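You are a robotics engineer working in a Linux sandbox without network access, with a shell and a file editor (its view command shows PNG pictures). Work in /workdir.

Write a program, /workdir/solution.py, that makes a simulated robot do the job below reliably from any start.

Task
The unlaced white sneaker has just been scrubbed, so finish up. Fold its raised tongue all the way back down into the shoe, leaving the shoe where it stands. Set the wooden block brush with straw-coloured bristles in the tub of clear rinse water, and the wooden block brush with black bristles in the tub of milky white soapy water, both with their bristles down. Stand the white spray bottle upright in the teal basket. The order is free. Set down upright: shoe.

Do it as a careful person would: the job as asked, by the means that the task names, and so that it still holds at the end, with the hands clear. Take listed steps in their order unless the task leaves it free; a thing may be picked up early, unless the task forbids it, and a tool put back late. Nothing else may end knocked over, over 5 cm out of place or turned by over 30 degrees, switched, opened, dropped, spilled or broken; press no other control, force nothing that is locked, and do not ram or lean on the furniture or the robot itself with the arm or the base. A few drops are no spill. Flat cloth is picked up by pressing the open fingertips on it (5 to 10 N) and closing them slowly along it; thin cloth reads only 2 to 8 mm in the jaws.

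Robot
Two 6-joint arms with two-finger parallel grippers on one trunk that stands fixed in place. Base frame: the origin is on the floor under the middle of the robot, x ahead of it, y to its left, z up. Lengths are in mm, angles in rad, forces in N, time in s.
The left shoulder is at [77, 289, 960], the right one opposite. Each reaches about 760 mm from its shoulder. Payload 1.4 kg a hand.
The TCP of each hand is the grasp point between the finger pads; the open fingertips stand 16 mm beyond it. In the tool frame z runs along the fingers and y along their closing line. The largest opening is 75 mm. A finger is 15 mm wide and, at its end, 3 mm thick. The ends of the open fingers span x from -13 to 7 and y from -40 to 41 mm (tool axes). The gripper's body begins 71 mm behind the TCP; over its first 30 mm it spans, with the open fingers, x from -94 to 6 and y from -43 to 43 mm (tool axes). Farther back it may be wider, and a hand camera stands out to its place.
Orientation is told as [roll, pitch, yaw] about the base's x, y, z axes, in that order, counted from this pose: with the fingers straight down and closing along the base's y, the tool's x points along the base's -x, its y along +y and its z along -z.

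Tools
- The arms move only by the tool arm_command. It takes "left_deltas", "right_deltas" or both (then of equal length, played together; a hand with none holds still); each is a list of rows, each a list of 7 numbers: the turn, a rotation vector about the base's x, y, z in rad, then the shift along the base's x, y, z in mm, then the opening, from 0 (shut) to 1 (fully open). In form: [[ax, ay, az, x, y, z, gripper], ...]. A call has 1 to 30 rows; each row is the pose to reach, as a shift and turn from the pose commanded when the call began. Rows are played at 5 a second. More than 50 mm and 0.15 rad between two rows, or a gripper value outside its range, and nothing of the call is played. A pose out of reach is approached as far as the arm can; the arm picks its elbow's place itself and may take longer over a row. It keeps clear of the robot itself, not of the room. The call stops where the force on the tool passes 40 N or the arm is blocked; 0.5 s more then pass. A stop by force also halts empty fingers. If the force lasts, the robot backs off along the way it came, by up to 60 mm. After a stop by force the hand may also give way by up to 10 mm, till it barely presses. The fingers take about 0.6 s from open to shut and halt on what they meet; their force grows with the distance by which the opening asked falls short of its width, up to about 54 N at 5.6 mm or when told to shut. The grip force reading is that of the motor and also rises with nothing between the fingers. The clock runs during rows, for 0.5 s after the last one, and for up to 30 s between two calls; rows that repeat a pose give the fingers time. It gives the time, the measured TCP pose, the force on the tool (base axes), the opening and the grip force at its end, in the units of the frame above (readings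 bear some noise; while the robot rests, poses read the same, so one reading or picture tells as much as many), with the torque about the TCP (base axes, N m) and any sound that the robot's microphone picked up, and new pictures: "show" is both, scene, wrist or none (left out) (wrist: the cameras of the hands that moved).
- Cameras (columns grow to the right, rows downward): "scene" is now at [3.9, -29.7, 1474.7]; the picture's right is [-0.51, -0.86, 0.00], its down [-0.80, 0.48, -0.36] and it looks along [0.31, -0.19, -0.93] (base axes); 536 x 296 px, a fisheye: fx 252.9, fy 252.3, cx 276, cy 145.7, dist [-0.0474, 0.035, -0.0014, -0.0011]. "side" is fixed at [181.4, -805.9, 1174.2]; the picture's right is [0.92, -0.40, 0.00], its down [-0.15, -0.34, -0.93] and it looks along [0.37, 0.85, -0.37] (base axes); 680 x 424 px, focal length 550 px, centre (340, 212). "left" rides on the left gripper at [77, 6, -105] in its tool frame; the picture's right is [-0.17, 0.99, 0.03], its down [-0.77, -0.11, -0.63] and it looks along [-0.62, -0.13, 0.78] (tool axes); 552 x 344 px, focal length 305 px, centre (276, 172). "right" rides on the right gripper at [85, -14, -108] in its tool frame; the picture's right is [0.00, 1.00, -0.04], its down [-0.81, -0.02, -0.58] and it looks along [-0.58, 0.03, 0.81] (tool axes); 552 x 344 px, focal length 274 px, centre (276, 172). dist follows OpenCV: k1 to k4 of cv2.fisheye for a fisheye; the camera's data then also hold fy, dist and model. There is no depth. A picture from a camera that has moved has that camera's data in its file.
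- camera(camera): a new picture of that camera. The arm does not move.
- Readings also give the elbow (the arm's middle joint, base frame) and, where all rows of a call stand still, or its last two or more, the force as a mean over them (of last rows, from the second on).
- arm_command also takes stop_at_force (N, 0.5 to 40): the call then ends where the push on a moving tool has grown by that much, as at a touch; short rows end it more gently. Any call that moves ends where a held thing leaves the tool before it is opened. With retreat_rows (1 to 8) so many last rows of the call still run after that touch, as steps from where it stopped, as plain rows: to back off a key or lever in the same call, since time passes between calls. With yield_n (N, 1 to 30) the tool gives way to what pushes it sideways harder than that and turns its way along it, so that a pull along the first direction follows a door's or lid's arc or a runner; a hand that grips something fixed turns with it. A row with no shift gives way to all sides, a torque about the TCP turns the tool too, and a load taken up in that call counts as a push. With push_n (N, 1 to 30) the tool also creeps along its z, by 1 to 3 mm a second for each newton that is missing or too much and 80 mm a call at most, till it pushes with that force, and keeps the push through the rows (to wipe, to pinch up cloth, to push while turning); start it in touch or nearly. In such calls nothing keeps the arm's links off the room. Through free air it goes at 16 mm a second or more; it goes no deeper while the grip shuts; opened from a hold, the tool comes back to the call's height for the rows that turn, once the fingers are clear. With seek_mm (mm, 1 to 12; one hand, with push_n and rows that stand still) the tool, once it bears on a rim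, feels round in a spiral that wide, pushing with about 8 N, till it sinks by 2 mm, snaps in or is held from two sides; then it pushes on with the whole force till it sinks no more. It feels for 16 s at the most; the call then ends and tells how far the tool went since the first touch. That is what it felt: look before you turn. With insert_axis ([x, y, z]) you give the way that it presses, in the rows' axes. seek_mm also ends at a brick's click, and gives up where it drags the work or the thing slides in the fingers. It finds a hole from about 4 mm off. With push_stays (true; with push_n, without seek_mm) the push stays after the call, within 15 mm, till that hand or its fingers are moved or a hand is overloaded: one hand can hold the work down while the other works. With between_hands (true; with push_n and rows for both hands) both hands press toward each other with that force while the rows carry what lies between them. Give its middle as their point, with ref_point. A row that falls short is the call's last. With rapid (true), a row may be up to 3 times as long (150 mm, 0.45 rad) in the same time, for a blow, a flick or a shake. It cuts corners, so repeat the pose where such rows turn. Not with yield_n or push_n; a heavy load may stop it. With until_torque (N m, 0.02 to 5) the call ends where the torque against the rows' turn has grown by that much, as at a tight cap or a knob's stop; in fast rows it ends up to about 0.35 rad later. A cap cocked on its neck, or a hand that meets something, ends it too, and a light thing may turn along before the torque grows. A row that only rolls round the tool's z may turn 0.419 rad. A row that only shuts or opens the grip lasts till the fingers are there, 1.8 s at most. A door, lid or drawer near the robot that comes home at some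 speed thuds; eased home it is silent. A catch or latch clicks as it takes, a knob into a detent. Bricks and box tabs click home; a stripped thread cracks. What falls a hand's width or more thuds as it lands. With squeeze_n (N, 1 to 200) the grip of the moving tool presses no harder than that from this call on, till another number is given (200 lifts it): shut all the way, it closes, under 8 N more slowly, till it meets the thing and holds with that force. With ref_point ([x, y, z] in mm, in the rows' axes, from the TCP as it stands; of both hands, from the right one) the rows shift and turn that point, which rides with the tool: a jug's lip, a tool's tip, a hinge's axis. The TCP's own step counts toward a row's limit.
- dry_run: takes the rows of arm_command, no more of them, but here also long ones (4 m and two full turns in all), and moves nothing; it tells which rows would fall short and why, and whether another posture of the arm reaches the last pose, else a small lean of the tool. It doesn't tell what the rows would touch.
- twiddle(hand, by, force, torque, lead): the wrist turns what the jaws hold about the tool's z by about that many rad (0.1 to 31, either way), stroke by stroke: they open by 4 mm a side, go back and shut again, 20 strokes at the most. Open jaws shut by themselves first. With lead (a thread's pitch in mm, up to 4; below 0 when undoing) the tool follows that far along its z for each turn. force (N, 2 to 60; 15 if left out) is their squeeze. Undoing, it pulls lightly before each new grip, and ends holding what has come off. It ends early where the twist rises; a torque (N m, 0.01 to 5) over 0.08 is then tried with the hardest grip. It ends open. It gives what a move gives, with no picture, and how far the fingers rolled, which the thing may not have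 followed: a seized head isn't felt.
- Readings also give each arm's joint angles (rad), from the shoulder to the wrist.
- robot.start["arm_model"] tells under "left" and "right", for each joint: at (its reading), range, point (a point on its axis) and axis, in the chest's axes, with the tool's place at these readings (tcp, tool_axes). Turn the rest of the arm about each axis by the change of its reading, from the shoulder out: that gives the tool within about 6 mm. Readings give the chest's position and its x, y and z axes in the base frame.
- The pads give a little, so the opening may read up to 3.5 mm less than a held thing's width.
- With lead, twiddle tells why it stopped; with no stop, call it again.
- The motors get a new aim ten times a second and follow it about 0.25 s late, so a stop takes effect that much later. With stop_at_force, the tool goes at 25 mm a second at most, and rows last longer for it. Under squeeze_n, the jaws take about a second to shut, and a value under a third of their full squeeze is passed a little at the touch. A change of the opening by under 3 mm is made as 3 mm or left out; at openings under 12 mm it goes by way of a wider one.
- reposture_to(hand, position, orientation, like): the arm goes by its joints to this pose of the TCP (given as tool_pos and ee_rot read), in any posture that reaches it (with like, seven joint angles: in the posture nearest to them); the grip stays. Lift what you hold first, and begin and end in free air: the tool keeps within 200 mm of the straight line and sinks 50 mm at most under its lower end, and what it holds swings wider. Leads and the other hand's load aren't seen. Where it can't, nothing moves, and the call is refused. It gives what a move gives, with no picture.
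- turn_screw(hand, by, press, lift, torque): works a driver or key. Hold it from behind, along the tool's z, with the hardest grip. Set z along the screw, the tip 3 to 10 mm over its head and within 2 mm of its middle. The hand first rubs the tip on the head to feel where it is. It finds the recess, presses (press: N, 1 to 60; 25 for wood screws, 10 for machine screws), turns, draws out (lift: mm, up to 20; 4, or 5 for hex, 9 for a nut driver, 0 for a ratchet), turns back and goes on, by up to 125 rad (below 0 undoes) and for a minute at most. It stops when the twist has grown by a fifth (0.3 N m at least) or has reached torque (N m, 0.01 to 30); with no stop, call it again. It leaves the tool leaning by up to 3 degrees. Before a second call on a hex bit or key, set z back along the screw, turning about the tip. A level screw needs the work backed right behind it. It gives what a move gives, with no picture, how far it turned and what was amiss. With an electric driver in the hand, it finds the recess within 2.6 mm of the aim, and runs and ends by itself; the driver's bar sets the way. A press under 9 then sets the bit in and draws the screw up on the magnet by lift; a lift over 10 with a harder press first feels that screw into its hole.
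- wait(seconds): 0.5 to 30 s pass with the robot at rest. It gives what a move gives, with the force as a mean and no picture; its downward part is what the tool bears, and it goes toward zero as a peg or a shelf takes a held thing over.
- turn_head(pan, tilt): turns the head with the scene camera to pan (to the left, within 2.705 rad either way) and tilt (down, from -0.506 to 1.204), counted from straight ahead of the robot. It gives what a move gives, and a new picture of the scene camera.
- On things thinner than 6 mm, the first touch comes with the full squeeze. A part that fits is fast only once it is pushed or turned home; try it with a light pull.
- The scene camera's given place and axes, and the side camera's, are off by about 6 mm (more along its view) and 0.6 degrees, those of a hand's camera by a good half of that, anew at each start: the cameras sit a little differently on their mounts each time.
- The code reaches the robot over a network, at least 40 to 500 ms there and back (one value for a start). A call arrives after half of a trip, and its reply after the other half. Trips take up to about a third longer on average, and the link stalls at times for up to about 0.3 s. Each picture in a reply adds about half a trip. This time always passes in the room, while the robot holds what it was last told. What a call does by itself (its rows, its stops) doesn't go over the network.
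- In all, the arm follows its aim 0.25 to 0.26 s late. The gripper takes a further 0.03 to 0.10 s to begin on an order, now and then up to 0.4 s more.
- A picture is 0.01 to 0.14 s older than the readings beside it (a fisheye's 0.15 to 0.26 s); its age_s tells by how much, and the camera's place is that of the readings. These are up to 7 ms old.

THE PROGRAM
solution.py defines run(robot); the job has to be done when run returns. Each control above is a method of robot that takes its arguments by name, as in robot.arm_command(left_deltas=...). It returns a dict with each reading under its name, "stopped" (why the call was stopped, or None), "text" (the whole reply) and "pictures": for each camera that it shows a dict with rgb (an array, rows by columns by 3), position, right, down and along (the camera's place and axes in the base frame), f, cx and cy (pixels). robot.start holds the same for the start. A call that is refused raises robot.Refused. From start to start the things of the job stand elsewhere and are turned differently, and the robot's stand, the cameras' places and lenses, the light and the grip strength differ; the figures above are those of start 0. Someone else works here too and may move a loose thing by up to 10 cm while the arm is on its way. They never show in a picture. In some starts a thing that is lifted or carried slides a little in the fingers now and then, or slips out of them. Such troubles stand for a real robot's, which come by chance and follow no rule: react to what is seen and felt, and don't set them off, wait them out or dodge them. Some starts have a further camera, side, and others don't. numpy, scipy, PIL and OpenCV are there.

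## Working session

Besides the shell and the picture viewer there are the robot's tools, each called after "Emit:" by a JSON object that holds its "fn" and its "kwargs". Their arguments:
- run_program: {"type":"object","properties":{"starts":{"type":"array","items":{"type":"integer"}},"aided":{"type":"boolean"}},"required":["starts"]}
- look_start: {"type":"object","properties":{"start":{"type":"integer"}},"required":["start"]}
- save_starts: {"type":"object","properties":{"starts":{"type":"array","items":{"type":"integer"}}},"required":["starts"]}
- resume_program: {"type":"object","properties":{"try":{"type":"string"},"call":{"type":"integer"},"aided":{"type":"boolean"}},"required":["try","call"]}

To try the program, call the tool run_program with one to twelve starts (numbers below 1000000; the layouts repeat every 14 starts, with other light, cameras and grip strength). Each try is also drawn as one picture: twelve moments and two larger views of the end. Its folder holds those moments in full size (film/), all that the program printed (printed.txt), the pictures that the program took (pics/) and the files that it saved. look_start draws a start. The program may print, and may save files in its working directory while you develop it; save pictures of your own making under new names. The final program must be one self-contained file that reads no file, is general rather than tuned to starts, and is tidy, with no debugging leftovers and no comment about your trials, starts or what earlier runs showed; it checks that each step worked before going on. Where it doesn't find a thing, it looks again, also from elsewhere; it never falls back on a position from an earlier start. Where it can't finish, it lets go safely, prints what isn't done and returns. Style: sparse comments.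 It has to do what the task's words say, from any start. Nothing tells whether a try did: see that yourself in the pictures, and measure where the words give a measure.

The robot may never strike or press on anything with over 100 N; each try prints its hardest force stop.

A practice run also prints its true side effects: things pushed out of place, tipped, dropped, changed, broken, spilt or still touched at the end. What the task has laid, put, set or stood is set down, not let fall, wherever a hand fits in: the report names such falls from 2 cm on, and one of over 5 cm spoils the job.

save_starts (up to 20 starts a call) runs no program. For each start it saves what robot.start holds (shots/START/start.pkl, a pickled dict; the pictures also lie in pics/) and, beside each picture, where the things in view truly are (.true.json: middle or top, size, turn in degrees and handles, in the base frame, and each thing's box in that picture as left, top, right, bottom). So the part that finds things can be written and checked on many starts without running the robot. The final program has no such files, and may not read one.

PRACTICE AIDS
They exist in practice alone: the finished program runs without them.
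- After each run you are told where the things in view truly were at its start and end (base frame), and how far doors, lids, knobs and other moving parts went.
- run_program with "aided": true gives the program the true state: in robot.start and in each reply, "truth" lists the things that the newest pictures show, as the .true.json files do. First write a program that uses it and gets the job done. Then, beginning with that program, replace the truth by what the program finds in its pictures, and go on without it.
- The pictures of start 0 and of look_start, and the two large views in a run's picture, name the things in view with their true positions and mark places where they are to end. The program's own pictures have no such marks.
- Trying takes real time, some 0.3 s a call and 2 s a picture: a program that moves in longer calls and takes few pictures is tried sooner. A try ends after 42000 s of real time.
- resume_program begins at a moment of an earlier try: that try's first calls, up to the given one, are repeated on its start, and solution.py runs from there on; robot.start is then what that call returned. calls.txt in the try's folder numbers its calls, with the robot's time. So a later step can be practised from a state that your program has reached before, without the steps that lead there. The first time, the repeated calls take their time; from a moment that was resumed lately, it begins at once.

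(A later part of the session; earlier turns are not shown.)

Emit:
{"fn": "run_program", "kwargs": {"starts": [212,213,214,215,216,217,218,219,220,221,222,223]}}

```text
start 212: the program ran to its end; ended at 673 s after 257 calls; force stops 0; side effects: none; picture: runs/028_start212/film.png
truly, at the start (base frame, mm): sneaker tongue middle [497.0, -19.0, 916.0], turned to 100.4 degrees (shut 0.0, open 115.0); pale shoe brush middle [514.0, -273.0, 800.0], turned -154.0 degrees; rinse box top [707.0, -296.0, 784.0], turned -85.0 degrees; black bristle brush middle [465.0, -196.0, 799.0], turned 72.0 degrees; suds box top [697.0, -138.0, 784.0], turned -91.0 degrees; shoe cleaner bottle middle [398.0, 243.0, 854.0], turned 9.0 degrees; shoe cleaner spray top middle [398.0, 243.0, 927.0], turned 9.0 degrees; shoe cleaner spray button middle [398.0, 243.0, 952.0], slid to -0.0 (shut 0.0, open 6.0); teal basket middle [661.0, 218.0, 846.0], turned 95.0 degrees; rinse water box middle [707.0, -296.0, 815.0], turned -85.0 degrees; unlaced white sneaker middle [593.0, 0.0, 836.0], turned -169.0 degrees; soapy water box middle [697.0, -138.0, 813.0], turned -91.0 degrees; black trainer middle [726.0, -534.0, 836.0], turned 98.0 degrees
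truly, at the end (base frame, mm): sneaker tongue middle [604.0, 2.0, 885.0], turned to -0.0 degrees (shut 0.0, open 115.0); pale shoe brush middle [707.0, -299.0, 804.0], turned -176.0 degrees; rinse box top [707.0, -296.0, 784.0], turned -85.0 degrees; black bristle brush middle [695.0, -138.0, 805.0], turned -1.0 degrees; suds box top [697.0, -138.0, 784.0], turned -91.0 degrees; shoe cleaner bottle middle [661.0, 216.0, 858.0], turned 17.0 degrees
truly, parts that move: sneaker tongue turns from 0 (shut) to 115 (open) degrees: 100.4 at the start, -0 to 100.4 on the way, -0 at the end; shoe cleaner spray button slides from 0 (shut) to 6 (open) mm: -0 at the start, -0 to -0 on the way, -0 at the end
Setback: the straw brush was not found again.
Setback: the straw brush was not found again.

start 213: the program ran to its end; ended at 484 s after 196 calls; force stops 0; side effects: none; picture: runs/028_start213/film.png
truly, at the start (base frame, mm): sneaker tongue middle [414.0, -30.0, 911.0], turned to 100.4 degrees (shut 0.0, open 115.0); pale shoe brush middle [329.0, -333.0, 794.0], turned -23.0 degrees; rinse box top [548.0, -170.0, 780.0], turned -87.0 degrees; black bristle brush middle [340.0, -223.0, 793.0], turned -148.0 degrees; suds box top [538.0, -330.0, 780.0], turned 75.0 degrees; shoe cleaner bottle middle [335.0, 133.0, 850.0], turned 92.0 degrees; basket top [597.0, 217.0, 780.0], turned -10.0 degrees; soapy water box middle [538.0, -330.0, 806.0], turned 75.0 degrees; shoe cleaner spray top middle [335.0, 133.0, 922.0], turned 92.0 degrees; shoe cleaner spray button middle [335.0, 133.0, 947.0], slid to -0.0 (shut 0.0, open 6.0); rinse water box middle [548.0, -170.0, 808.0], turned -87.0 degrees; teal basket middle [597.0, 217.0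, 841.0], turned -10.0 degrees; black trainer middle [532.0, -564.0, 832.0], turned 84.0 degrees; unlaced white sneaker middle [508.0, -6.0, 832.0], turned -166.0 degrees; black trainer middle [651.0, -567.0, 832.0], turned 86.0 degrees
truly, at the end (base frame, mm): sneaker tongue middle [519.0, -4.0, 880.0], turned to -0.0 degrees (shut 0.0, open 115.0); pale shoe brush middle [550.0, -171.0, 798.0], turned 3.0 degrees; rinse box top [548.0, -170.0, 780.0], turned -87.0 degrees; black bristle brush middle [538.0, -329.0, 799.0], turned 164.0 degrees; suds box top [538.0, -330.0, 780.0], turned 75.0 degrees; shoe cleaner bottle middle [581.0, 217.0, 854.0], turned 120.0 degrees; black trainer middle [532.0, -564.0, 832.0], turned 84.0 degrees; soapy water box middle [538.0, -330.0, 806.0], turned 75.0 degrees
truly, parts that move: sneaker tongue turns from 0 (shut) to 115 (open) degrees: 100.4 at the start, -0 to 100.4 on the way, -0 at the end; shoe cleaner spray button slides from 0 (shut) to 6 (open) mm: -0 at the start, -0 to -0 on the way, -0 at the end
Setback: stopped in row 5 (left hand): the held thing left the tool; the commanded pose is now the measured one.
Setback: the straw brush is not where it was.

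start 214: the program ran to its end; ended at 446 s after 197 calls; force stops 0; side effects: none; picture: runs/028_start214/film.png
truly, at the start (base frame, mm): sneaker tongue middle [489.0, 113.0, 799.0], turned to 112.8 degrees (shut 0.0, open 115.0); pale shoe brush middle [500.0, -203.0, 705.0], turned -89.0 degrees; rinse box top [678.0, -138.0, 692.0], turned -67.0 degrees; black bristle brush middle [526.0, -92.0, 703.0], turned -2.0 degrees; suds box top [685.0, -7.0, 692.0], turned -84.0 degrees; shoe cleaner bottle middle [443.0, 300.0, 754.0], turned 146.0 degrees; shoe cleaner spray button middle [443.0, 300.0, 839.0], slid to -0.0 (shut 0.0, open 5.0); shoe cleaner spray top middle [443.0, 300.0, 817.0], turned 146.0 degrees
truly, at the end (base frame, mm): sneaker tongue middle [596.0, 115.0, 780.0], turned to -0.0 degrees (shut 0.0, open 115.0); pale shoe brush middle [686.0, -138.0, 709.0], turned -158.0 degrees; rinse box top [678.0, -138.0, 692.0], turned -67.0 degrees; black bristle brush middle [681.0, 0.0, 708.0], turned 9.0 degrees; suds box top [685.0, -7.0, 692.0], turned -84.0 degrees; shoe cleaner bottle middle [632.0, 298.0, 757.0], turned 147.0 degrees
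truly, parts that move: sneaker tongue turns from 0 (shut) to 115 (open) degrees: 112.8 at the start, -0 to 112.8 on the way, -0 at the end; shoe cleaner spray button slides from 0 (shut) to 5 (open) mm: -0 at the start, -0 to -0 on the way, -0 at the end
Setback: stopped in row 7 (right hand): the held thing left the tool; the commanded pose is now the measured one.
Setback: the black brush is not where it was.

start 215: the program ran to its end; ended at 393 s after 168 calls; force stops 0; side effects: none; picture: runs/028_start215/film.png
truly, at the start (base frame, mm): sneaker tongue middle [449.0, 24.0, 801.0], turned to 92.3 degrees (shut 0.0, open 115.0); pale shoe brush middle [452.0, -252.0, 695.0], turned 13.0 degrees; rinse box top [580.0, -112.0, 683.0], turned -56.0 degrees; black bristle brush middle [429.0, -135.0, 694.0], turned -7.0 degrees; suds box top [597.0, -261.0, 683.0], turned 89.0 degrees; shoe cleaner bottle middle [337.0, 37.0, 743.0], turned 101.0 degrees; shoe cleaner spray button middle [337.0, 37.0, 827.0], slid to -0.0 (shut 0.0, open 5.0); shoe cleaner spray top middle [337.0, 37.0, 806.0], turned 101.0 degrees; teal basket middle [541.0, 204.0, 736.0], turned 85.0 degrees; unlaced white sneaker middle [525.0, 25.0, 728.0], turned -179.0 degrees; rinse water box middle [580.0, -112.0, 706.0], turned -56.0 degrees; soapy water box middle [597.0, -261.0, 705.0], turned 89.0 degrees
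truly, at the end (base frame, mm): sneaker tongue middle [535.0, 25.0, 770.0], turned to -0.0 degrees (shut 0.0, open 115.0); pale shoe brush middle [584.0, -112.0, 698.0], turned 34.0 degrees; rinse box top [580.0, -112.0, 683.0], turned -56.0 degrees; black bristle brush middle [599.0, -260.0, 698.0], turned -1.0 degrees; suds box top [597.0, -261.0, 683.0], turned 89.0 degrees; shoe cleaner bottle middle [548.0, 200.0, 747.0], turned 118.0 degrees
truly, parts that move: sneaker tongue turns from 0 (shut) to 115 (open) degrees: 92.3 at the start, -0 to 92.3 on the way, -0 at the end; shoe cleaner spray button slides from 0 (shut) to 5 (open) mm: -0 at the start, -0 to -0 on the way, -0 at the end
Setback: the black brush is not where it was.

start 216: the program ran to its end; ended at 374 s after 165 calls; force stops 0; side effects: none; picture: runs/028_start216/film.png
truly, at the start (base frame, mm): sneaker tongue middle [546.0, 3.0, 806.0], turned to 96.0 degrees (shut 0.0, open 115.0); pale shoe brush middle [512.0, -282.0, 701.0], turned 149.0 degrees; rinse box top [670.0, -89.0, 688.0], turned -73.0 degrees; black bristle brush middle [444.0, -129.0, 701.0], turned 24.0 degrees; suds box top [667.0, -224.0, 688.0], turned -89.0 degrees; shoe cleaner bottle middle [424.0, 117.0, 749.0], turned -28.0 degrees; basket top [518.0, 242.0, 688.0], turned 176.0 degrees; shoe cleaner spray button middle [424.0, 117.0, 834.0], slid to -0.0 (shut 0.0, open 5.0); shoe cleaner spray top middle [424.0, 117.0, 812.0], turned -28.0 degrees; teal basket middle [518.0, 242.0, 740.0], turned 176.0 degrees; unlaced white sneaker middle [605.0, 58.0, 734.0], turned -137.0 degrees
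truly, at the end (base frame, mm): sneaker tongue middle [612.0, 64.0, 776.0], turned to -0.0 degrees (shut 0.0, open 115.0); pale shoe brush middle [675.0, -88.0, 704.0], turned -163.0 degrees; rinse box top [670.0, -89.0, 688.0], turned -73.0 degrees; black bristle brush middle [665.0, -221.0, 707.0], turned 2.0 degrees; suds box top [667.0, -224.0, 688.0], turned -89.0 degrees; shoe cleaner bottle middle [524.0, 238.0, 753.0], turned 43.0 degrees; basket top [518.0, 242.0, 688.0], turned 176.0 degrees
truly, parts that move: sneaker tongue turns from 0 (shut) to 115 (open) degrees: 96 at the start, -0 to 96 on the way, -0 at the end; shoe cleaner spray button slides from 0 (shut) to 5 (open) mm: -0 at the start, -0 to -0 on the way, -0 at the end

start 217: the program ran to its end; ended at 399 s after 175 calls; force stops 0; side effects: none; picture: runs/028_start217/film.png
truly, at the start (base frame, mm): sneaker tongue middle [452.0, 132.0, 911.0], turned to 97.4 degrees (shut 0.0, open 115.0); pale shoe brush middle [436.0, -289.0, 794.0], turned 46.0 degrees; rinse box top [668.0, -174.0, 779.0], turned -90.0 degrees; black bristle brush middle [353.0, -65.0, 793.0], turned 93.0 degrees; suds box top [636.0, -9.0, 779.0], turned -71.0 degrees; shoe cleaner bottle middle [309.0, 400.0, 848.0], turned 127.0 degrees; shoe cleaner spray top middle [309.0, 400.0, 920.0], turned 127.0 degrees; shoe cleaner spray button middle [309.0, 400.0, 944.0], slid to -0.0 (shut 0.0, open 6.0); teal basket middle [574.0, 357.0, 838.0], turned -63.0 degrees; unlaced white sneaker middle [546.0, 136.0, 830.0], turned -178.0 degrees; rinse water box middle [668.0, -174.0, 809.0], turned -90.0 degrees; black trainer middle [703.0, -404.0, 830.0], turned 100.0 degrees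; soapy water box middle [636.0, -9.0, 807.0], turned -71.0 degrees; black trainer middle [808.0, -371.0, 830.0], turned 97.0 degrees
truly, at the end (base frame, mm): sneaker tongue middle [557.0, 136.0, 878.0], turned to -0.0 degrees (shut 0.0, open 115.0); pale shoe brush middle [673.0, -179.0, 799.0], turned 0.0 degrees; rinse box top [668.0, -174.0, 779.0], turned -90.0 degrees; black bristle brush middle [641.0, -12.0, 799.0], turned 20.0 degrees; suds box top [636.0, -9.0, 779.0], turned -71.0 degrees; shoe cleaner bottle middle [579.0, 357.0, 852.0], turned 107.0 degrees; shoe cleaner spray button middle [579.0, 357.0, 948.0], slid to -0.0 (shut 0.0, open 6.0); shoe cleaner spray top middle [579.0, 357.0, 924.0], turned 107.0 degrees; teal basket middle [574.0, 357.0, 838.0], turned -63.0 degrees
truly, parts that move: sneaker tongue turns from 0 (shut) to 115 (open) degrees: 97.4 at the start, -0 to 97.4 on the way, -0 at the end; shoe cleaner spray button slides from 0 (shut) to 6 (open) mm: -0 at the start, -0 to -0 on the way, -0 at the end
Setback: the black brush is not where it was.

start 218: the program ran to its end; ended at 510 s after 200 calls; force stops 0; side effects: none; picture: runs/028_start218/film.png
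truly, at the start (base frame, mm): sneaker tongue middle [393.0, 29.0, 903.0], turned to 100.4 degrees (shut 0.0, open 115.0); pale shoe brush middle [400.0, -294.0, 790.0], turned 121.0 degrees; rinse box top [505.0, -133.0, 775.0], turned -86.0 degrees; black bristle brush middle [283.0, -93.0, 788.0], turned -13.0 degrees; suds box top [552.0, -303.0, 774.0], turned -99.0 degrees; shoe cleaner bottle middle [350.0, 267.0, 843.0], turned -114.0 degrees; shoe cleaner spray top middle [350.0, 267.0, 913.0], turned -114.0 degrees; shoe cleaner spray button middle [350.0, 267.0, 938.0], slid to -0.0 (shut 0.0, open 6.0); teal basket middle [533.0, 234.0, 836.0], turned 97.0 degrees; soapy water box middle [552.0, -303.0, 800.0], turned -99.0 degrees; rinse water box middle [505.0, -133.0, 805.0], turned -86.0 degrees; black trainer middle [527.0, -526.0, 825.0], turned 88.0 degrees; unlaced white sneaker middle [488.0, 20.0, 825.0], turned 175.0 degrees; black trainer middle [640.0, -518.0, 825.0], turned 85.0 degrees
truly, at the end (base frame, mm): sneaker tongue middle [500.0, 18.0, 873.0], turned to -0.0 degrees (shut 0.0, open 115.0); pale shoe brush middle [510.0, -133.0, 795.0], turned -176.0 degrees; rinse box top [505.0, -133.0, 775.0], turned -86.0 degrees; black bristle brush middle [553.0, -304.0, 794.0], turned 170.0 degrees; suds box top [552.0, -303.0, 774.0], turned -99.0 degrees; shoe cleaner bottle middle [542.0, 234.0, 847.0], turned -120.0 degrees; black trainer middle [527.0, -526.0, 825.0], turned 88.0 degrees; sponge middle [482.0, -731.0, 787.0]; shoe cleaner spray button middle [542.0, 234.0, 942.0], slid to -0.0 (shut 0.0, open 6.0); shoe cleaner spray top middle [542.0, 234.0, 918.0], turned -120.0 degrees
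truly, parts that move: sneaker tongue turns from 0 (shut) to 115 (open) degrees: 100.4 at the start, -0 to 100.4 on the way, -0 at the end; shoe cleaner spray button slides from 0 (shut) to 6 (open) mm: -0 at the start, -0 to -0 on the way, -0 at the end
Setback: the soapy tub is not where it was.
Setback: the black brush is not where it was.

start 219: the program ran to its end; ended at 374 s after 170 calls; force stops 0; side effects: none; picture: runs/028_start219/film.png
truly, at the start (base frame, mm): sneaker tongue middle [454.0, 55.0, 902.0], turned to 94.9 degrees (shut 0.0, open 115.0); pale shoe brush middle [383.0, -231.0, 784.0], turned 3.0 degrees; rinse box top [623.0, -254.0, 769.0], turned -78.0 degrees; black bristle brush middle [402.0, -46.0, 783.0], turned 8.0 degrees; suds box top [622.0, -98.0, 769.0], turned 82.0 degrees; shoe cleaner bottle middle [387.0, 297.0, 838.0], turned -105.0 degrees; basket top [586.0, 272.0, 769.0], turned 16.0 degrees; shoe cleaner spray top middle [387.0, 297.0, 909.0], turned -105.0 degrees; shoe cleaner spray button middle [387.0, 297.0, 933.0], slid to -0.0 (shut 0.0, open 6.0); teal basket middle [586.0, 272.0, 830.0], turned 16.0 degrees; rinse water box middle [623.0, -254.0, 799.0], turned -78.0 degrees; unlaced white sneaker middle [544.0, 53.0, 820.0], turned 178.0 degrees; black trainer middle [627.0, -486.0, 820.0], turned 88.0 degrees; soapy water box middle [622.0, -98.0, 797.0], turned 82.0 degrees; black trainer middle [745.0, -470.0, 820.0], turned 91.0 degrees
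truly, at the end (base frame, mm): sneaker tongue middle [555.0, 52.0, 867.0], turned to -0.0 degrees (shut 0.0, open 115.0); pale shoe brush middle [623.0, -253.0, 789.0], turned 12.0 degrees; rinse box top [623.0, -254.0, 769.0], turned -78.0 degrees; black bristle brush middle [618.0, -93.0, 789.0], turned -7.0 degrees; suds box top [622.0, -98.0, 769.0], turned 82.0 degrees; shoe cleaner bottle middle [568.0, 262.0, 842.0], turned -106.0 degrees; shoe cleaner spray button middle [568.0, 262.0, 937.0], slid to -0.0 (shut 0.0, open 6.0); shoe cleaner spray top middle [568.0, 262.0, 913.0], turned -106.0 degrees
truly, parts that move: sneaker tongue turns from 0 (shut) to 115 (open) degrees: 94.9 at the start, -0 to 94.9 on the way, -0 at the end; shoe cleaner spray button slides from 0 (shut) to 6 (open) mm: -0 at the start, -0 to -0 on the way, -0 at the end
Setback: the straw brush is not where it was.

start 220: the program ran to its end; ended at 419 s after 174 calls; force stops 0; side effects: none; picture: runs/028_start220/film.png
truly, at the start (base frame, mm): sneaker tongue middle [416.0, 53.0, 808.0], turned to 109.6 degrees (shut 0.0, open 115.0); pale shoe brush middle [357.0, -251.0, 710.0], turned -28.0 degrees; rinse box top [529.0, -230.0, 697.0], turned -87.0 degrees; black bristle brush middle [459.0, -91.0, 710.0], turned -68.0 degrees; suds box top [597.0, -90.0, 697.0], turned -91.0 degrees; shoe cleaner bottle middle [329.0, 77.0, 759.0], turned -72.0 degrees; basket top [536.0, 252.0, 697.0], turned 4.0 degrees; shoe cleaner spray button middle [329.0, 77.0, 846.0], slid to -0.0 (shut 0.0, open 5.0); shoe cleaner spray top middle [329.0, 77.0, 824.0], turned -72.0 degrees; rinse water box middle [529.0, -230.0, 722.0], turned -87.0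 degrees; soapy water box middle [597.0, -90.0, 722.0], turned -91.0 degrees; unlaced white sneaker middle [511.0, 62.0, 743.0], turned -175.0 degrees; teal basket middle [536.0, 252.0, 753.0], turned 4.0 degrees
truly, at the end (base frame, mm): sneaker tongue middle [521.0, 62.0, 787.0], turned to -0.0 degrees (shut 0.0, open 115.0); pale shoe brush middle [531.0, -231.0, 713.0], turned 2.0 degrees; rinse box top [529.0, -230.0, 697.0], turned -87.0 degrees; black bristle brush middle [598.0, -86.0, 715.0], turned -1.0 degrees; suds box top [597.0, -90.0, 697.0], turned -91.0 degrees; shoe cleaner bottle middle [543.0, 248.0, 763.0], turned -48.0 degrees; basket top [536.0, 252.0, 697.0], turned 4.0 degrees
truly, parts that move: sneaker tongue turns from 0 (shut) to 115 (open) degrees: 109.6 at the start, -0 to 109.6 on the way, -0 at the end; shoe cleaner spray button slides from 0 (shut) to 5 (open) mm: -0 at the start, -0 to -0 on the way, -0 at the end
Setback: the straw brush is not where it was.

start 221: the program ran to its end; ended at 391 s after 189 calls; force stops 0; side effects: none; picture: runs/028_start221/film.png
truly, at the start (base frame, mm): sneaker tongue middle [413.0, 117.0, 901.0], turned to 113.5 degrees (shut 0.0, open 115.0); pale shoe brush middle [376.0, -313.0, 798.0], turned 49.0 degrees; rinse box top [599.0, -61.0, 782.0], turned -89.0 degrees; black bristle brush middle [395.0, -116.0, 795.0], turned 19.0 degrees; suds box top [613.0, -212.0, 781.0], turned -84.0 degrees; shoe cleaner bottle middle [289.0, 159.0, 851.0], turned -91.0 degrees; basket top [503.0, 315.0, 781.0], turned -171.0 degrees; shoe cleaner spray top middle [289.0, 159.0, 922.0], turned -91.0 degrees; shoe cleaner spray button middle [289.0, 159.0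, 947.0], slid to -0.0 (shut 0.0, open 6.0); teal basket middle [503.0, 315.0, 839.0], turned -171.0 degrees; soapy water box middle [613.0, -212.0, 807.0], turned -84.0 degrees; black trainer middle [656.0, -436.0, 833.0], turned 99.0 degrees; unlaced white sneaker middle [520.0, 96.0, 833.0], turned 169.0 degrees; rinse water box middle [599.0, -61.0, 813.0], turned -89.0 degrees; black trainer middle [767.0, -421.0, 833.0], turned 97.0 degrees
truly, at the end (base frame, mm): sneaker tongue middle [532.0, 93.0, 881.0], turned to -0.0 degrees (shut 0.0, open 115.0); pale shoe brush middle [602.0, -60.0, 802.0], turned 0.0 degrees; rinse box top [599.0, -61.0, 782.0], turned -89.0 degrees; black bristle brush middle [614.0, -209.0, 800.0], turned 4.0 degrees; suds box top [613.0, -212.0, 781.0], turned -84.0 degrees; shoe cleaner bottle middle [487.0, 308.0, 855.0], turned -59.0 degrees; shoe cleaner spray button middle [487.0, 308.0, 951.0], slid to -0.0 (shut 0.0, open 6.0); shoe cleaner spray top middle [487.0, 308.0, 926.0], turned -59.0 degrees; teal basket middle [503.0, 315.0, 839.0], turned -171.0 degrees
truly, parts that move: sneaker tongue turns from 0 (shut) to 115 (open) degrees: 113.5 at the start, -0 to 113.5 on the way, -0 at the end; shoe cleaner spray button slides from 0 (shut) to 6 (open) mm: -0 at the start, -0 to -0 on the way, -0 at the end
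Setback: the rinse tub is not where it was.

start 222: the program ran to its end; ended at 405 s after 184 calls; force stops 0; side effects: none; picture: runs/028_start222/film.png
truly, at the start (base frame, mm): sneaker tongue middle [471.0, 34.0, 798.0], turned to 92.6 degrees (shut 0.0, open 115.0); pale shoe brush middle [378.0, -358.0, 692.0], turned 83.0 degrees; rinse box top [598.0, -244.0, 679.0], turned -98.0 degrees; black bristle brush middle [453.0, -89.0, 692.0], turned -126.0 degrees; suds box top [626.0, -99.0, 679.0], turned -96.0 degrees; shoe cleaner bottle middle [401.0, 282.0, 740.0], turned 104.0 degrees; shoe cleaner spray button middle [401.0, 282.0, 825.0], slid to -0.0 (shut 0.0, open 5.0); shoe cleaner spray top middle [401.0, 282.0, 803.0], turned 104.0 degrees; unlaced white sneaker middle [548.0, 35.0, 725.0], turned -179.0 degrees; teal basket middle [563.0, 215.0, 731.0], turned -82.0 degrees; rinse water box middle [598.0, -244.0, 704.0], turned -98.0 degrees
truly, at the end (base frame, mm): sneaker tongue middle [560.0, 34.0, 767.0], turned to -0.0 degrees (shut 0.0, open 115.0); pale shoe brush middle [604.0, -245.0, 696.0], turned -8.0 degrees; rinse box top [598.0, -244.0, 679.0], turned -98.0 degrees; black bristle brush middle [626.0, -94.0, 696.0], turned 175.0 degrees; suds box top [626.0, -99.0, 679.0], turned -96.0 degrees; shoe cleaner bottle middle [571.0, 213.0, 744.0], turned 93.0 degrees; basket top [563.0, 215.0, 679.0], turned -82.0 degrees
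truly, parts that move: sneaker tongue turns from 0 (shut) to 115 (open) degrees: 92.6 at the start, -0 to 92.6 on the way, -0 at the end; shoe cleaner spray button slides from 0 (shut) to 5 (open) mm: -0 at the start, -0 to -0 on the way, -0 at the end
Setback: stopped in row 5 (left hand): the held thing left the tool; the commanded pose is now the measured one.

start 223: the program ran to its end; ended at 341 s after 159 calls; force stops 0; side effects: none; picture: runs/028_start223/film.png
truly, at the start (base frame, mm): sneaker tongue middle [469.0, 74.0, 891.0], turned to 110.0 degrees (shut 0.0, open 115.0); pale shoe brush middle [498.0, -181.0, 787.0], turned -56.0 degrees; rinse box top [684.0, -206.0, 771.0], turned 96.0 degrees; black bristle brush middle [384.0, 0.0, 784.0], turned -82.0 degrees; suds box top [656.0, -62.0, 771.0], turned 89.0 degrees; shoe cleaner bottle middle [393.0, 284.0, 839.0], turned 128.0 degrees; shoe cleaner spray top middle [393.0, 284.0, 909.0], turned 128.0 degrees; shoe cleaner spray button middle [393.0, 284.0, 933.0], slid to -0.0 (shut 0.0, open 6.0); teal basket middle [556.0, 286.0, 827.0], turned -90.0 degrees; rinse water box middle [684.0, -206.0, 801.0], turned 96.0 degrees; black trainer middle [705.0, -436.0, 821.0], turned 99.0 degrees; soapy water box middle [656.0, -62.0, 797.0], turned 89.0 degrees; unlaced white sneaker middle [572.0, 79.0, 822.0], turned -177.0 degrees; black trainer middle [812.0, -417.0, 821.0], turned 92.0 degrees
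truly, at the end (base frame, mm): sneaker tongue middle [583.0, 79.0, 868.0], turned to -0.0 degrees (shut 0.0, open 115.0); pale shoe brush middle [685.0, -206.0, 791.0], turned 6.0 degrees; rinse box top [684.0, -206.0, 771.0], turned 96.0 degrees; black bristle brush middle [659.0, -60.0, 790.0], turned 180.0 degrees; suds box top [656.0, -62.0, 771.0], turned 89.0 degrees; shoe cleaner bottle middle [563.0, 285.0, 843.0], turned 137.0 degrees; shoe cleaner spray button middle [563.0, 285.0, 937.0], slid to -0.0 (shut 0.0, open 6.0); shoe cleaner spray top middle [563.0, 285.0, 913.0], turned 137.0 degrees
truly, parts that move: sneaker tongue turns from 0 (shut) to 115 (open) degrees: 110 at the start, -0 to 110 on the way, -0 at the end; shoe cleaner spray button slides from 0 (shut) to 6 (open) mm: -0 at the start, -0 to -0 on the way, -0 at the end
```

```bash
cd /workdir && wc -l solution.py && grep -n "dbg\|open(\|pickle\|truth\|VICTIM\|imwrite" solution.py; ls runs | tail -15; ls runs/028_start212; cat runs/028_start212/printed.txt; grep -n "#" solution.py | head -60
```

```text
1641 solution.py
027_start102
027_start107
027_start112
028_start212
028_start213
028_start214
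028_start215
028_start216
028_start217
028_start218
028_start219
028_start220
028_start221
028_start222
028_start223
calls.txt
film
film.png
pics
printed.txt
solution.py
Setback: the straw brush was not found again.
Setback: the straw brush was not found again.
29:# ---------------------------------------------------------------- geometry
130:# ---------------------------------------------------------------- pictures
482:# ---------------------------------------------------------------- things
496:# Usual sizes beside a table of usual height. A shoe's x points to its heel.
500:# The parts that show well, as convex solids by the colour that marks them.
514:# Bristles and tub walls, which hardly show while the thing is upright.
517:# Inner wall of a container, inward from its outline, at the rim and at the floor (shares of its width).
520:# The tongue, in shares of the shoe's length.
642:# The hand's body and camera as balls (x, y, z, radius) in the tool frame.
658:# ---------------------------------------------------------------- finding things
950:# ---------------------------------------------------------------- the robot
955:    STAND_EDGE = (162, 852)  # x and z of the top front edge of the robot's stand
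1037:# ---------------------------------------------------------------- planning
1311:# ---------------------------------------------------------------- the job
```

View /workdir/runs/028_start212/film.png

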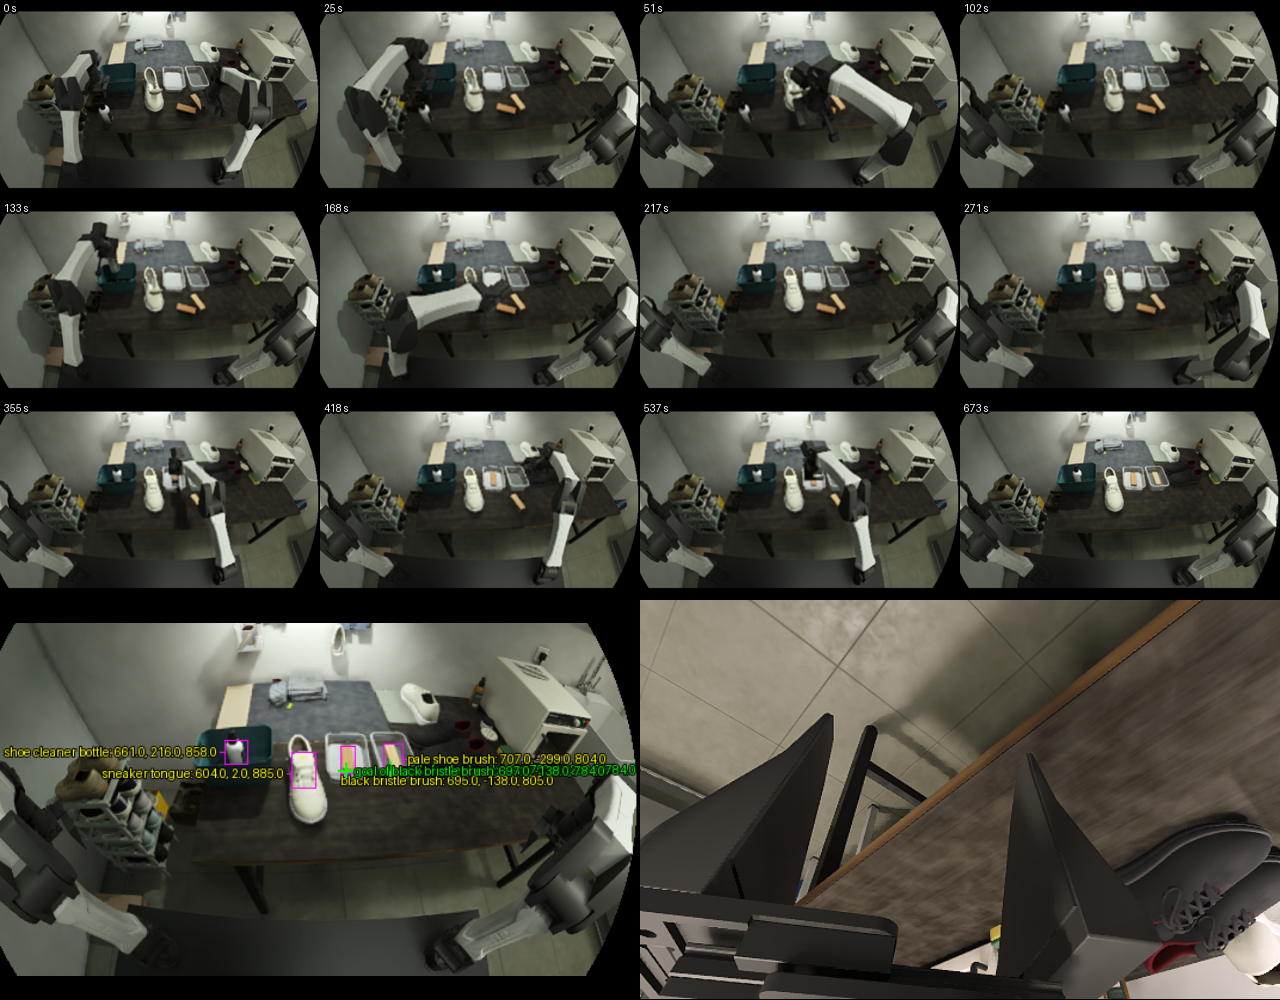

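```bash
cd /workdir && cmp solution.py runs/028_start212/solution.py && echo same; sed -n 1311,1641p solution.py
```

```text
same
# ---------------------------------------------------------------- the job

HOMES = {"bottle": "basket", "straw brush": "rinse tub", "black brush": "soapy tub"}
STATIONS = ((210, -20, 3, 20), (230, 25, 3, -25), (290, 50, 4, -35), (340, 15, 8, -15),
            (420, 28, 14, -32), (410, -8, 14, 28), (370, 5, 12, 85), (330, -15, 8, 60))
WORK_AREA = (510, 0), (320, 560)
SQUEEZE = 40


class Job:

    def __init__(self, robot):
        self.body = Body(robot)
        self.scene = Scene(self.body.calibration)
        self.plan = Planner(self.body, self.scene)
        self.casts, self.grip, self.active, self.folds = {}, None, None, 0
        self.asides = cycle((0, -18, 9, -9))
        self.mishaps = Trouble, robot.Refused, ValueError, cv2.error

    def move(self, side, poses, speed):
        if not self.body.follow(side, poses, speed):
            raise Trouble(self.body.reply["stopped"])

    def ease(self, side, pose):
        """Lowers the hand slowly to a pose close to things."""
        self.move(side, [shifted(pose, -3 * UP)], 60)
        miss = self.body.pose(side)[0] - pose[0]
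        if miss[2] > 12 or norm(miss[:2]) > 16:
            raise Trouble("something holds the hand back")
        self.body.settle(side, pose[0])

    def travel(self, side, goal, speed=170):
        if self.active not in (side, None):
            self.park()
        self.active = side
        balls = np.vstack([hand_balls(self.body.opening[side])] + ([self.grip.balls()] if self.grip else []))
        for _ in range(3):
            self.move(side, self.plan.route(side, goal, balls), speed)
            if apart(self.body.pose(side), goal) < 20:
                return
        raise Trouble("the hand does not get to its place")

    def park(self):
        if self.active:
            self.travel(self.active, self.plan.station(self.active, 260, -55, 3))
            self.active = None

    def picture_from(self, side, pose):
        self.travel(side, pose)
        if self.body.opening[side] < OPENING:
            self.body.jaws(side, OPENING)
        return self.body.hand_view(side)

    def read(self, view):
        self.body.calibration.add([view])
        view.cast = self.casts[view.side]
        return view

    def look_at(self, target, distance, turn=0.0, slant=25 * DEG):
        side = "left" if target[1] > 0 else "right"
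        pose = self.plan.viewpoint(side, target, distance, self.plan.bearing(side, target) + turn, slant)
        return self.read(self.picture_from(side, pose))

    def tour(self):
        """Pictures of the whole table, from other places each time."""
        aside = next(self.asides)
        return [self.picture_from(side, self.plan.station(side, radius, inward + aside, tilt, twist - aside))
                for side in SIDES for radius, inward, tilt, twist in STATIONS]

    def calibrate(self):
        for side in SIDES:
            self.active, pose = side, self.body.pose(side)
            rise = max(self.plan.station(side, 0, 0)[0][2] - pose[0][2], 0)
            self.move(side, [self.plan.within_reach(side, p) for p in line(pose, shifted(pose, rise * UP), 8)], 90)
            self.park()
        views = self.tour()
        self.body.calibration.begin(views)
        self.casts = {side: colour_cast([view for view in views if view.side == side]) for side in SIDES}
        for view in views:
            view.cast = self.casts[view.side]
        return views

    def survey(self):
        """Looks over the table; tells whether all things are known."""
        again = bool(self.casts)
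        views = [self.read(view) for view in self.tour()] if again else self.calibrate()
        for names in KINDS.values():
            if not all(name in self.scene.things for name in names):
                self.scene.find(names, views, *WORK_AREA, fallen=again)
        return self.scene.things.keys() == SIZES.keys()

    def locate(self, name):
        """Looks at a thing anew; if it is not where it was, seeks it nearby and then all over the table."""
        if name not in self.scene.things:
            self.survey()
            if name not in self.scene.things:
                raise DeadEnd("the %s was not found" % name)
        thing = self.scene.things[name]
        distance = 230 + thing.size.max() / 3
        views = [self.look_at(thing.middle, distance)]
        if name in self.scene.lost or not self.scene.confirm(name, views[0], 8 if self.scene.views[name] else 14):
            self.scene.lost.add(name)
            views += [self.look_at(thing.middle, distance + 60, turn, 35 * DEG) for turn in (-1.2, 0, 1.2)]
            if not self.scene.find_again(name, views, 200):
                views += [self.read(view) for view in self.tour()]
                if not self.scene.find_again(name, views, 360):
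                    raise DeadEnd("the %s was not found again" % name)
        return self.scene.things[name]

    def expect(self, side, name, refine=False):
        """Checks from where the hand is that a thing has not been moved."""
        view = self.read(self.body.hand_view(side))
        if not (self.scene.confirm(name, view, 10, 0.35) if refine else self.scene.shows(name, view, 12, 0.25)):
            self.scene.lost.add(name)
            raise Trouble("the %s is not where it was" % name)

    def holding(self):
        """Whether anything is still between the shut fingers."""
        return "left the tool" not in (self.body.reply["stopped"] or "") and self.body.width(self.grip.side) > 5

    def pick(self, grip):
        side, name = grip.side, grip.thing.name
        self.body.opening[side] = grip.opening
        hover = grip.approach(grip.thing)[0]
        self.travel(side, hover)
        self.expect(side, name, refine=True)
        thing = self.scene.things[name]
        try:
            for pose in grip.approach(thing)[1:]:
                self.ease(side, pose)
                self.expect(side, name)
            if apart(self.body.pose(side), pose) > 9:
                raise Trouble("the hand does not get to the %s" % name)
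            self.body.jaws(side, 0, squeeze_n=SQUEEZE)
            if not -8 < self.body.width(side) - grip.width < 4:
                self.body.jaws(side, grip.opening)
                self.scene.lost.add(name)
                raise Trouble("the fingers did not close on the %s" % name)
        except self.mishaps:
            self.plan.tried.append(grip.pose(thing))
            self.body.follow(side, [hover], 70)
            raise
        self.grip = Grip.at(side, self.scene.things.pop(name), self.body.pose(side)).squared()
        aside = self.plan.drawn_aside(self.grip)
        if aside:
            self.move(side, [aside], 40)

    def check_load(self, box):
        """Looks whether the held thing has slid in the fingers, and whether its container is still below."""
        grip, view = self.grip, self.body.hand_view(self.grip.side)
        clear = view.clear.copy()
        view.clear[view.silhouette(grip.carried(self.body.pose(grip.side)).solids(), 25)] = 0
        self.read(view)
        if box and self.scene.sights(box, [view]) and not self.scene.shows(box.name, view, 20, 0.15):
            self.scene.lost.add(box.name)
            raise Trouble("the %s is not where it was" % box.name)
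        point, axes = self.body.pose(grip.side)
        thing, modes = grip.carried((point, axes)), np.zeros((4, 9))
        modes[:3, :3] = axes.T * [[5], [1], [5]]
        modes[3, :6] = 4 * DEG * np.r_[np.cross(axes[:, 1], thing.middle - point), axes[:, 1]]
        seen = fit(thing, [(view, clear)], modes, 12)
        if seen.score > 0.4 and apart((seen.middle, seen.axes), (thing.middle, thing.axes)) > 7:
            self.grip = replace(Grip.at(grip.side, seen, (point, axes)), thing=grip.thing)

    def press_down(self, side, lowest):
        """Lowers the hand in small steps until it no longer follows; gives the height it has got to."""
        def lag():
            return read_pose(self.body.reply, side)[0][2] - self.body.commanded[side][0][2]

        limit = np.clip(lag(), 0, 7) + 7
        while lag() < limit and self.body.pose(side)[0][2] - lag() > lowest:
            if not self.body.command(side, [shifted(self.body.commanded[side], -4 * UP)] * 2):
                break
            lowest += 0.5
        return self.body.pose(side)[0][2]

    def set_down(self, box):
        """Carries the held thing into a container, or without one to a free spot on the table."""
        side, depth = self.grip.side, box.size[2] if box else 20

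        def place():
            pose = self.plan.best_place(self.grip, box)[1]
            if pose is None:
                raise Trouble("no place to set the %s down" % self.grip.thing.name)
            return pose

        over = self.plan.within_reach(side, shifted(place(), (depth + 26) * UP))
        self.travel(side, over, 110)
        if not self.holding():
            raise Trouble("the %s slipped out" % self.grip.thing.name)
        self.check_load(box)
        pose = place()
        try:
            for height in (0.6 * depth + 13, 15):
                self.ease(side, shifted(pose, height * UP))
            room = self.scene.height([pose], HAND_BODY)[0]
            rest = self.press_down(side, pose[0][2] - min(room, 28)) - pose[0][2]
            if rest > 14 or not self.holding():
                raise Trouble("the %s did not come down as it should" % self.grip.thing.name)
        except self.mishaps:
            self.plan.tried.append(pose)
            raise
        self.let_go()
        out = shifted(pose, 0.6 * depth * UP if box else -40 * pose[1][:, 2])
        self.move(side, [out, over if box else shifted(out, 40 * UP)], 70)

    def let_go(self):
        grip, self.grip = self.grip, None
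        thing = grip.carried(self.body.pose(grip.side))
        roll = np.round(np.arctan2(thing.axes[2, 1], thing.axes[2, 2]) / (np.pi / 2)) * np.pi / 2
        self.scene.enter(self.scene.grounded(thing.rested(thing.middle, thing.yaw, roll)))
        self.body.jaws(grip.side, grip.width + (20 if thing.kind == "bottle" else 12))

    def recover(self):
        """After a mishap: sets down what is still held, and opens the hand."""
        for _ in range(3):
            if self.grip and self.holding():
                with suppress(*self.mishaps):
                    self.set_down(None)
        if self.grip:
            side, name = self.grip.side, self.grip.thing.name
            if self.holding():
                self.press_down(side, self.scene.table)
            self.let_go()
            self.scene.lost.add(name)
            self.body.follow(side, [self.plan.within_reach(side, shifted(self.body.pose(side), 60 * UP))], 70)

    def drag(self, thing):
        """Draws a thing that lies too close to another into the open."""
        side, (hover, near, touch, end) = self.plan.drag_way(thing)
        self.body.opening[side] = NEARLY_SHUT
        self.travel(side, hover)
        self.expect(side, thing.name)
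        self.plan.tried.append(end)
        self.ease(side, near)
        self.press_down(side, touch[0][2] - 20)
        pressing = shifted(self.body.calibration.true_pose(side, *self.body.commanded[side]), -6 * UP)
        self.scene.enter(replace(thing, foot=thing.foot + end[0] - touch[0]))
        self.move(side, [pressing, shifted(pressing, end[0] - touch[0])], 40)
        self.move(side, [self.plan.within_reach(side, shifted(end, 60 * UP))], 70)

    def deliver(self, name):
        """Tells whether the thing stands upright in its container; if not, makes the next move toward that."""
        home, things = HOMES[name], self.scene.things
        if not (name in things and home in things and things[home].holds(things[name])):
            self.locate(home)
        thing, box = self.locate(name), things[home]
        if box.holds(thing) and not thing.fallen:
            return True
        for room, target in product((8, 1), [box] * (thing.kind == "bottle" or not thing.fallen) + [None]):
            grip = self.plan.best_grip(thing, target, room)
            if grip:
                self.pick(grip)
                self.set_down(target)
                return False
        if thing.kind == "bottle" and not thing.fallen:
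            raise DeadEnd("no hand can take the bottle")
        self.drag(thing)
        return False

    def tongue_down(self, shoe):
        """Looks across the shoe, until all the upper part of the tongue's arc has been seen to be empty."""
        arc = np.array([[shoe.tongue_point(angle, share) for share in np.linspace(0.6, 0.8, 5)]
                        for angle in np.arange(30, 121, 5) * DEG])
        white = 1.0
        for slant, side in product((45, 30), ("right", "left")):
            bearing = shoe.yaw - SIDES[side] * np.sign(np.cos(shoe.yaw)) * np.pi / 2
            pose = self.plan.viewpoint(side, shoe.tongue_point(50 * DEG, 0.5), 290, bearing, slant * DEG)
            view = self.read(self.picture_from(side, pose))
            hidden = 1 - view.sample(view.clear, arc)
            white = np.minimum(white, np.maximum(view.sample(view.layer("white look"), arc), hidden))
            if white.mean(1).max() < 0.7:
                return True
        return False

    def fold(self):
        """Tells whether the tongue is down; if not, folds it."""
        shoe = self.locate("shoe")
        if shoe.tongue == FOLDED:
            if self.tongue_down(shoe):
                return True
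            shoe.tongue = RAISED
        if self.folds == 3:
            raise DeadEnd("the tongue does not seem to stay down")
        side, way = self.plan.fold_way(shoe)
        self.body.opening[side] = NEARLY_SHUT
        self.travel(side, way[0])
        self.move(side, way[1:2], 70)
        self.expect(side, "shoe")
        self.plan.tried.append(way[-1])
        self.folds += 1
        self.move(side, way[2:], 50)
        rest = self.press_down(side, way[-1][0][2] - 30) - way[-1][0][2]
        self.move(side, [self.plan.within_reach(side, shifted(way[-1], 60 * UP))], 70)
        if rest > 18:
            raise Trouble("the tongue did not go all the way down")
        shoe.tongue = FOLDED
        return False

    def achieve(self, step, tries):
        """Repeats a step until it finds its work done; gives None, or else what stands in the way."""
        reason = "it did not work out"
        for _ in range(tries):
            try:
                if step():
                    return None
            except self.mishaps as mishap:
                reason = str(mishap)
                print("Setback: %s." % reason)
                with suppress(*self.mishaps):
                    self.recover()
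                if isinstance(mishap, DeadEnd):
                    break
        return reason


def run(robot):
    job = Job(robot)
    job.achieve(job.survey, 3)
    steps = {"the bottle in the basket": partial(job.deliver, "bottle"), "the tongue folded down": job.fold}
    for name in ("straw brush", "black brush"):
        steps["the %s in the %s" % (name, HOMES[name])] = partial(job.deliver, name)
    for repeat in range(3):
        reasons = {goal: job.achieve(step, 8) for goal, step in steps.items()}
        if repeat and not any(reasons.values()):
            break
    with suppress(*job.mishaps):
        job.park()
    for goal, reason in reasons.items():
        if reason:
            print("Not done: %s (%s)." % (goal, reason))
```

```bash
cd /workdir && cat runs/028_start212/calls.txt | awk '{print}' | grep -n -i "camera" | head -150 | cut -c1-90 | tr '\n' ';' | head -c 9000; echo; ls runs/028_start212/pics | grep png | tr '\n' ' '
```

```text
6:6 16.4 s camera;8:8 19.4 s camera;10:10 21.9 s camera;12:12 24.9 s camera;14:14 27.4 s camera;16:16 30.8 s camera;18:18 34.8 s camera;20:20 37.9 s camera;23:23 45.7 s camera;25:25 48.6 s camera;27:27 51.1 s camera;29:29 54.1 s camera;31:31 56.6 s camera;33:33 60.0 s camera;35:35 63.9 s camera;37:37 67.1 s camera;40:40 107.5 s camera;42:42 112.8 s camera;44:44 118.3 s camera;46:46 121.7 s camera;48:48 124.7 s camera;51:51 132.9 s camera;65:65 157.9 s camera;67:67 161.6 s camera;70:70 170.9 s camera;77:77 195.2 s camera;79:79 198.6 s camera;82:82 207.6 s camera;86:86 217.5 s camera;88:88 221.5 s camera;90:90 225.5 s camera;92:92 229.4 s camera;94:94 241.4 s camera;96:96 244.3 s camera;98:98 247.1 s camera;100:100 250.2 s camera;102:102 252.8 s camera;104:104 256.3 s camera;106:106 260.2 s camera;108:108 263.4 s camera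;111:111 271.4 s camera;113:113 274.3 s camera;115:115 276.9 s camera;117:117 279.8 s camera;119:119 282.4 s camera;121:121 285.7 s camera;123:123 289.6 s camera;125:125 292.8 s camera;127:127 319.6 s camera;129:129 325.1 s camera;131:131 334.4 s camera;134:134 338.7 s camera;137:137 343.0 s camera;140:140 352.4 s camera;156:156 378.6 s camera;159:159 390.4 s camera;162:162 402.3 s camera;164:164 410.5 s camera;167:167 419.8 s camera;170:170 428.2 s camera;172:172 432.3 s camera;174:174 436.5 s camera;176:176 440.6 s camera;178:178 452.6 s camera;180:180 455.5 s camera;182:182 458.2 s camera;184:184 461.4 s camera;186:186 463.9 s camera;188:188 467.3 s camera;190:190 471.2 s camera;192:192 474.4 s camera;195:195 482.3 s camera;197:197 485.2 s camera;199:199 487.8 s camera;201:201 490.9 s camera;203:203 493.5 s camera;205:205 496.8 s camera;207:207 500.8 s camera;209:209 503.9 s camera;211:211 537.4 s camera;213:213 545.3 s camera;215:215 549.8 s camera;217:217 556.8 s camera;220:220 581.4 s camera;222:222 585.5 s camera;226:226 601.3 s camera;229:229 610.9 s camera;231:231 616.7 s camera;233:233 624.4 s camera;235:235 627.9 s camera;238:238 632.5 s camera;241:241 640.2 s camera;254:254 662.9 s camera;256:256 666.7 s camera;
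000_left.png 000_right.png 000_scene.png 000_side.png 008_left.png 011_left.png 013_left.png 016_left.png 018_left.png 021_left.png 023_left.png 026_left.png 030_right.png 032_right.png 035_right.png 037_right.png 040_right.png 042_right.png 045_right.png 047_right.png 052_left.png 054_left.png 057_left.png 059_left.png 062_left.png 066_left.png 083_left.png 085_left.png 089_left.png 098_right.png 100_right.png 104_right.png 109_left.png 111_left.png 113_left.png 116_left.png 118_left.png 121_left.png 123_left.png 125_left.png 127_left.png 130_left.png 132_left.png 134_left.png 138_right.png 140_right.png 142_right.png 144_right.png 146_right.png 149_right.png 151_right.png 153_right.png 156_right.png 158_right.png 160_right.png 164_right.png 167_right.png 170_right.png 188_right.png 191_left.png 195_right.png 197_right.png 201_right.png 204_left.png 206_left.png 208_left.png 211_left.png 213_left.png 215_left.png 217_left.png 219_left.png 222_left.png 224_left.png 226_left.png 228_left.png 231_right.png 233_right.png 235_right.png 238_right.png 240_right.png 242_right.png 244_right.png 246_right.png 249_right.png 251_right.png 253_right.png 255_right.png 259_left.png 261_left.png 265_right.png 269_right.png 271_right.png 273_right.png 275_right.png 278_right.png 281_right.png 295_right.png 297_right.png 
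```

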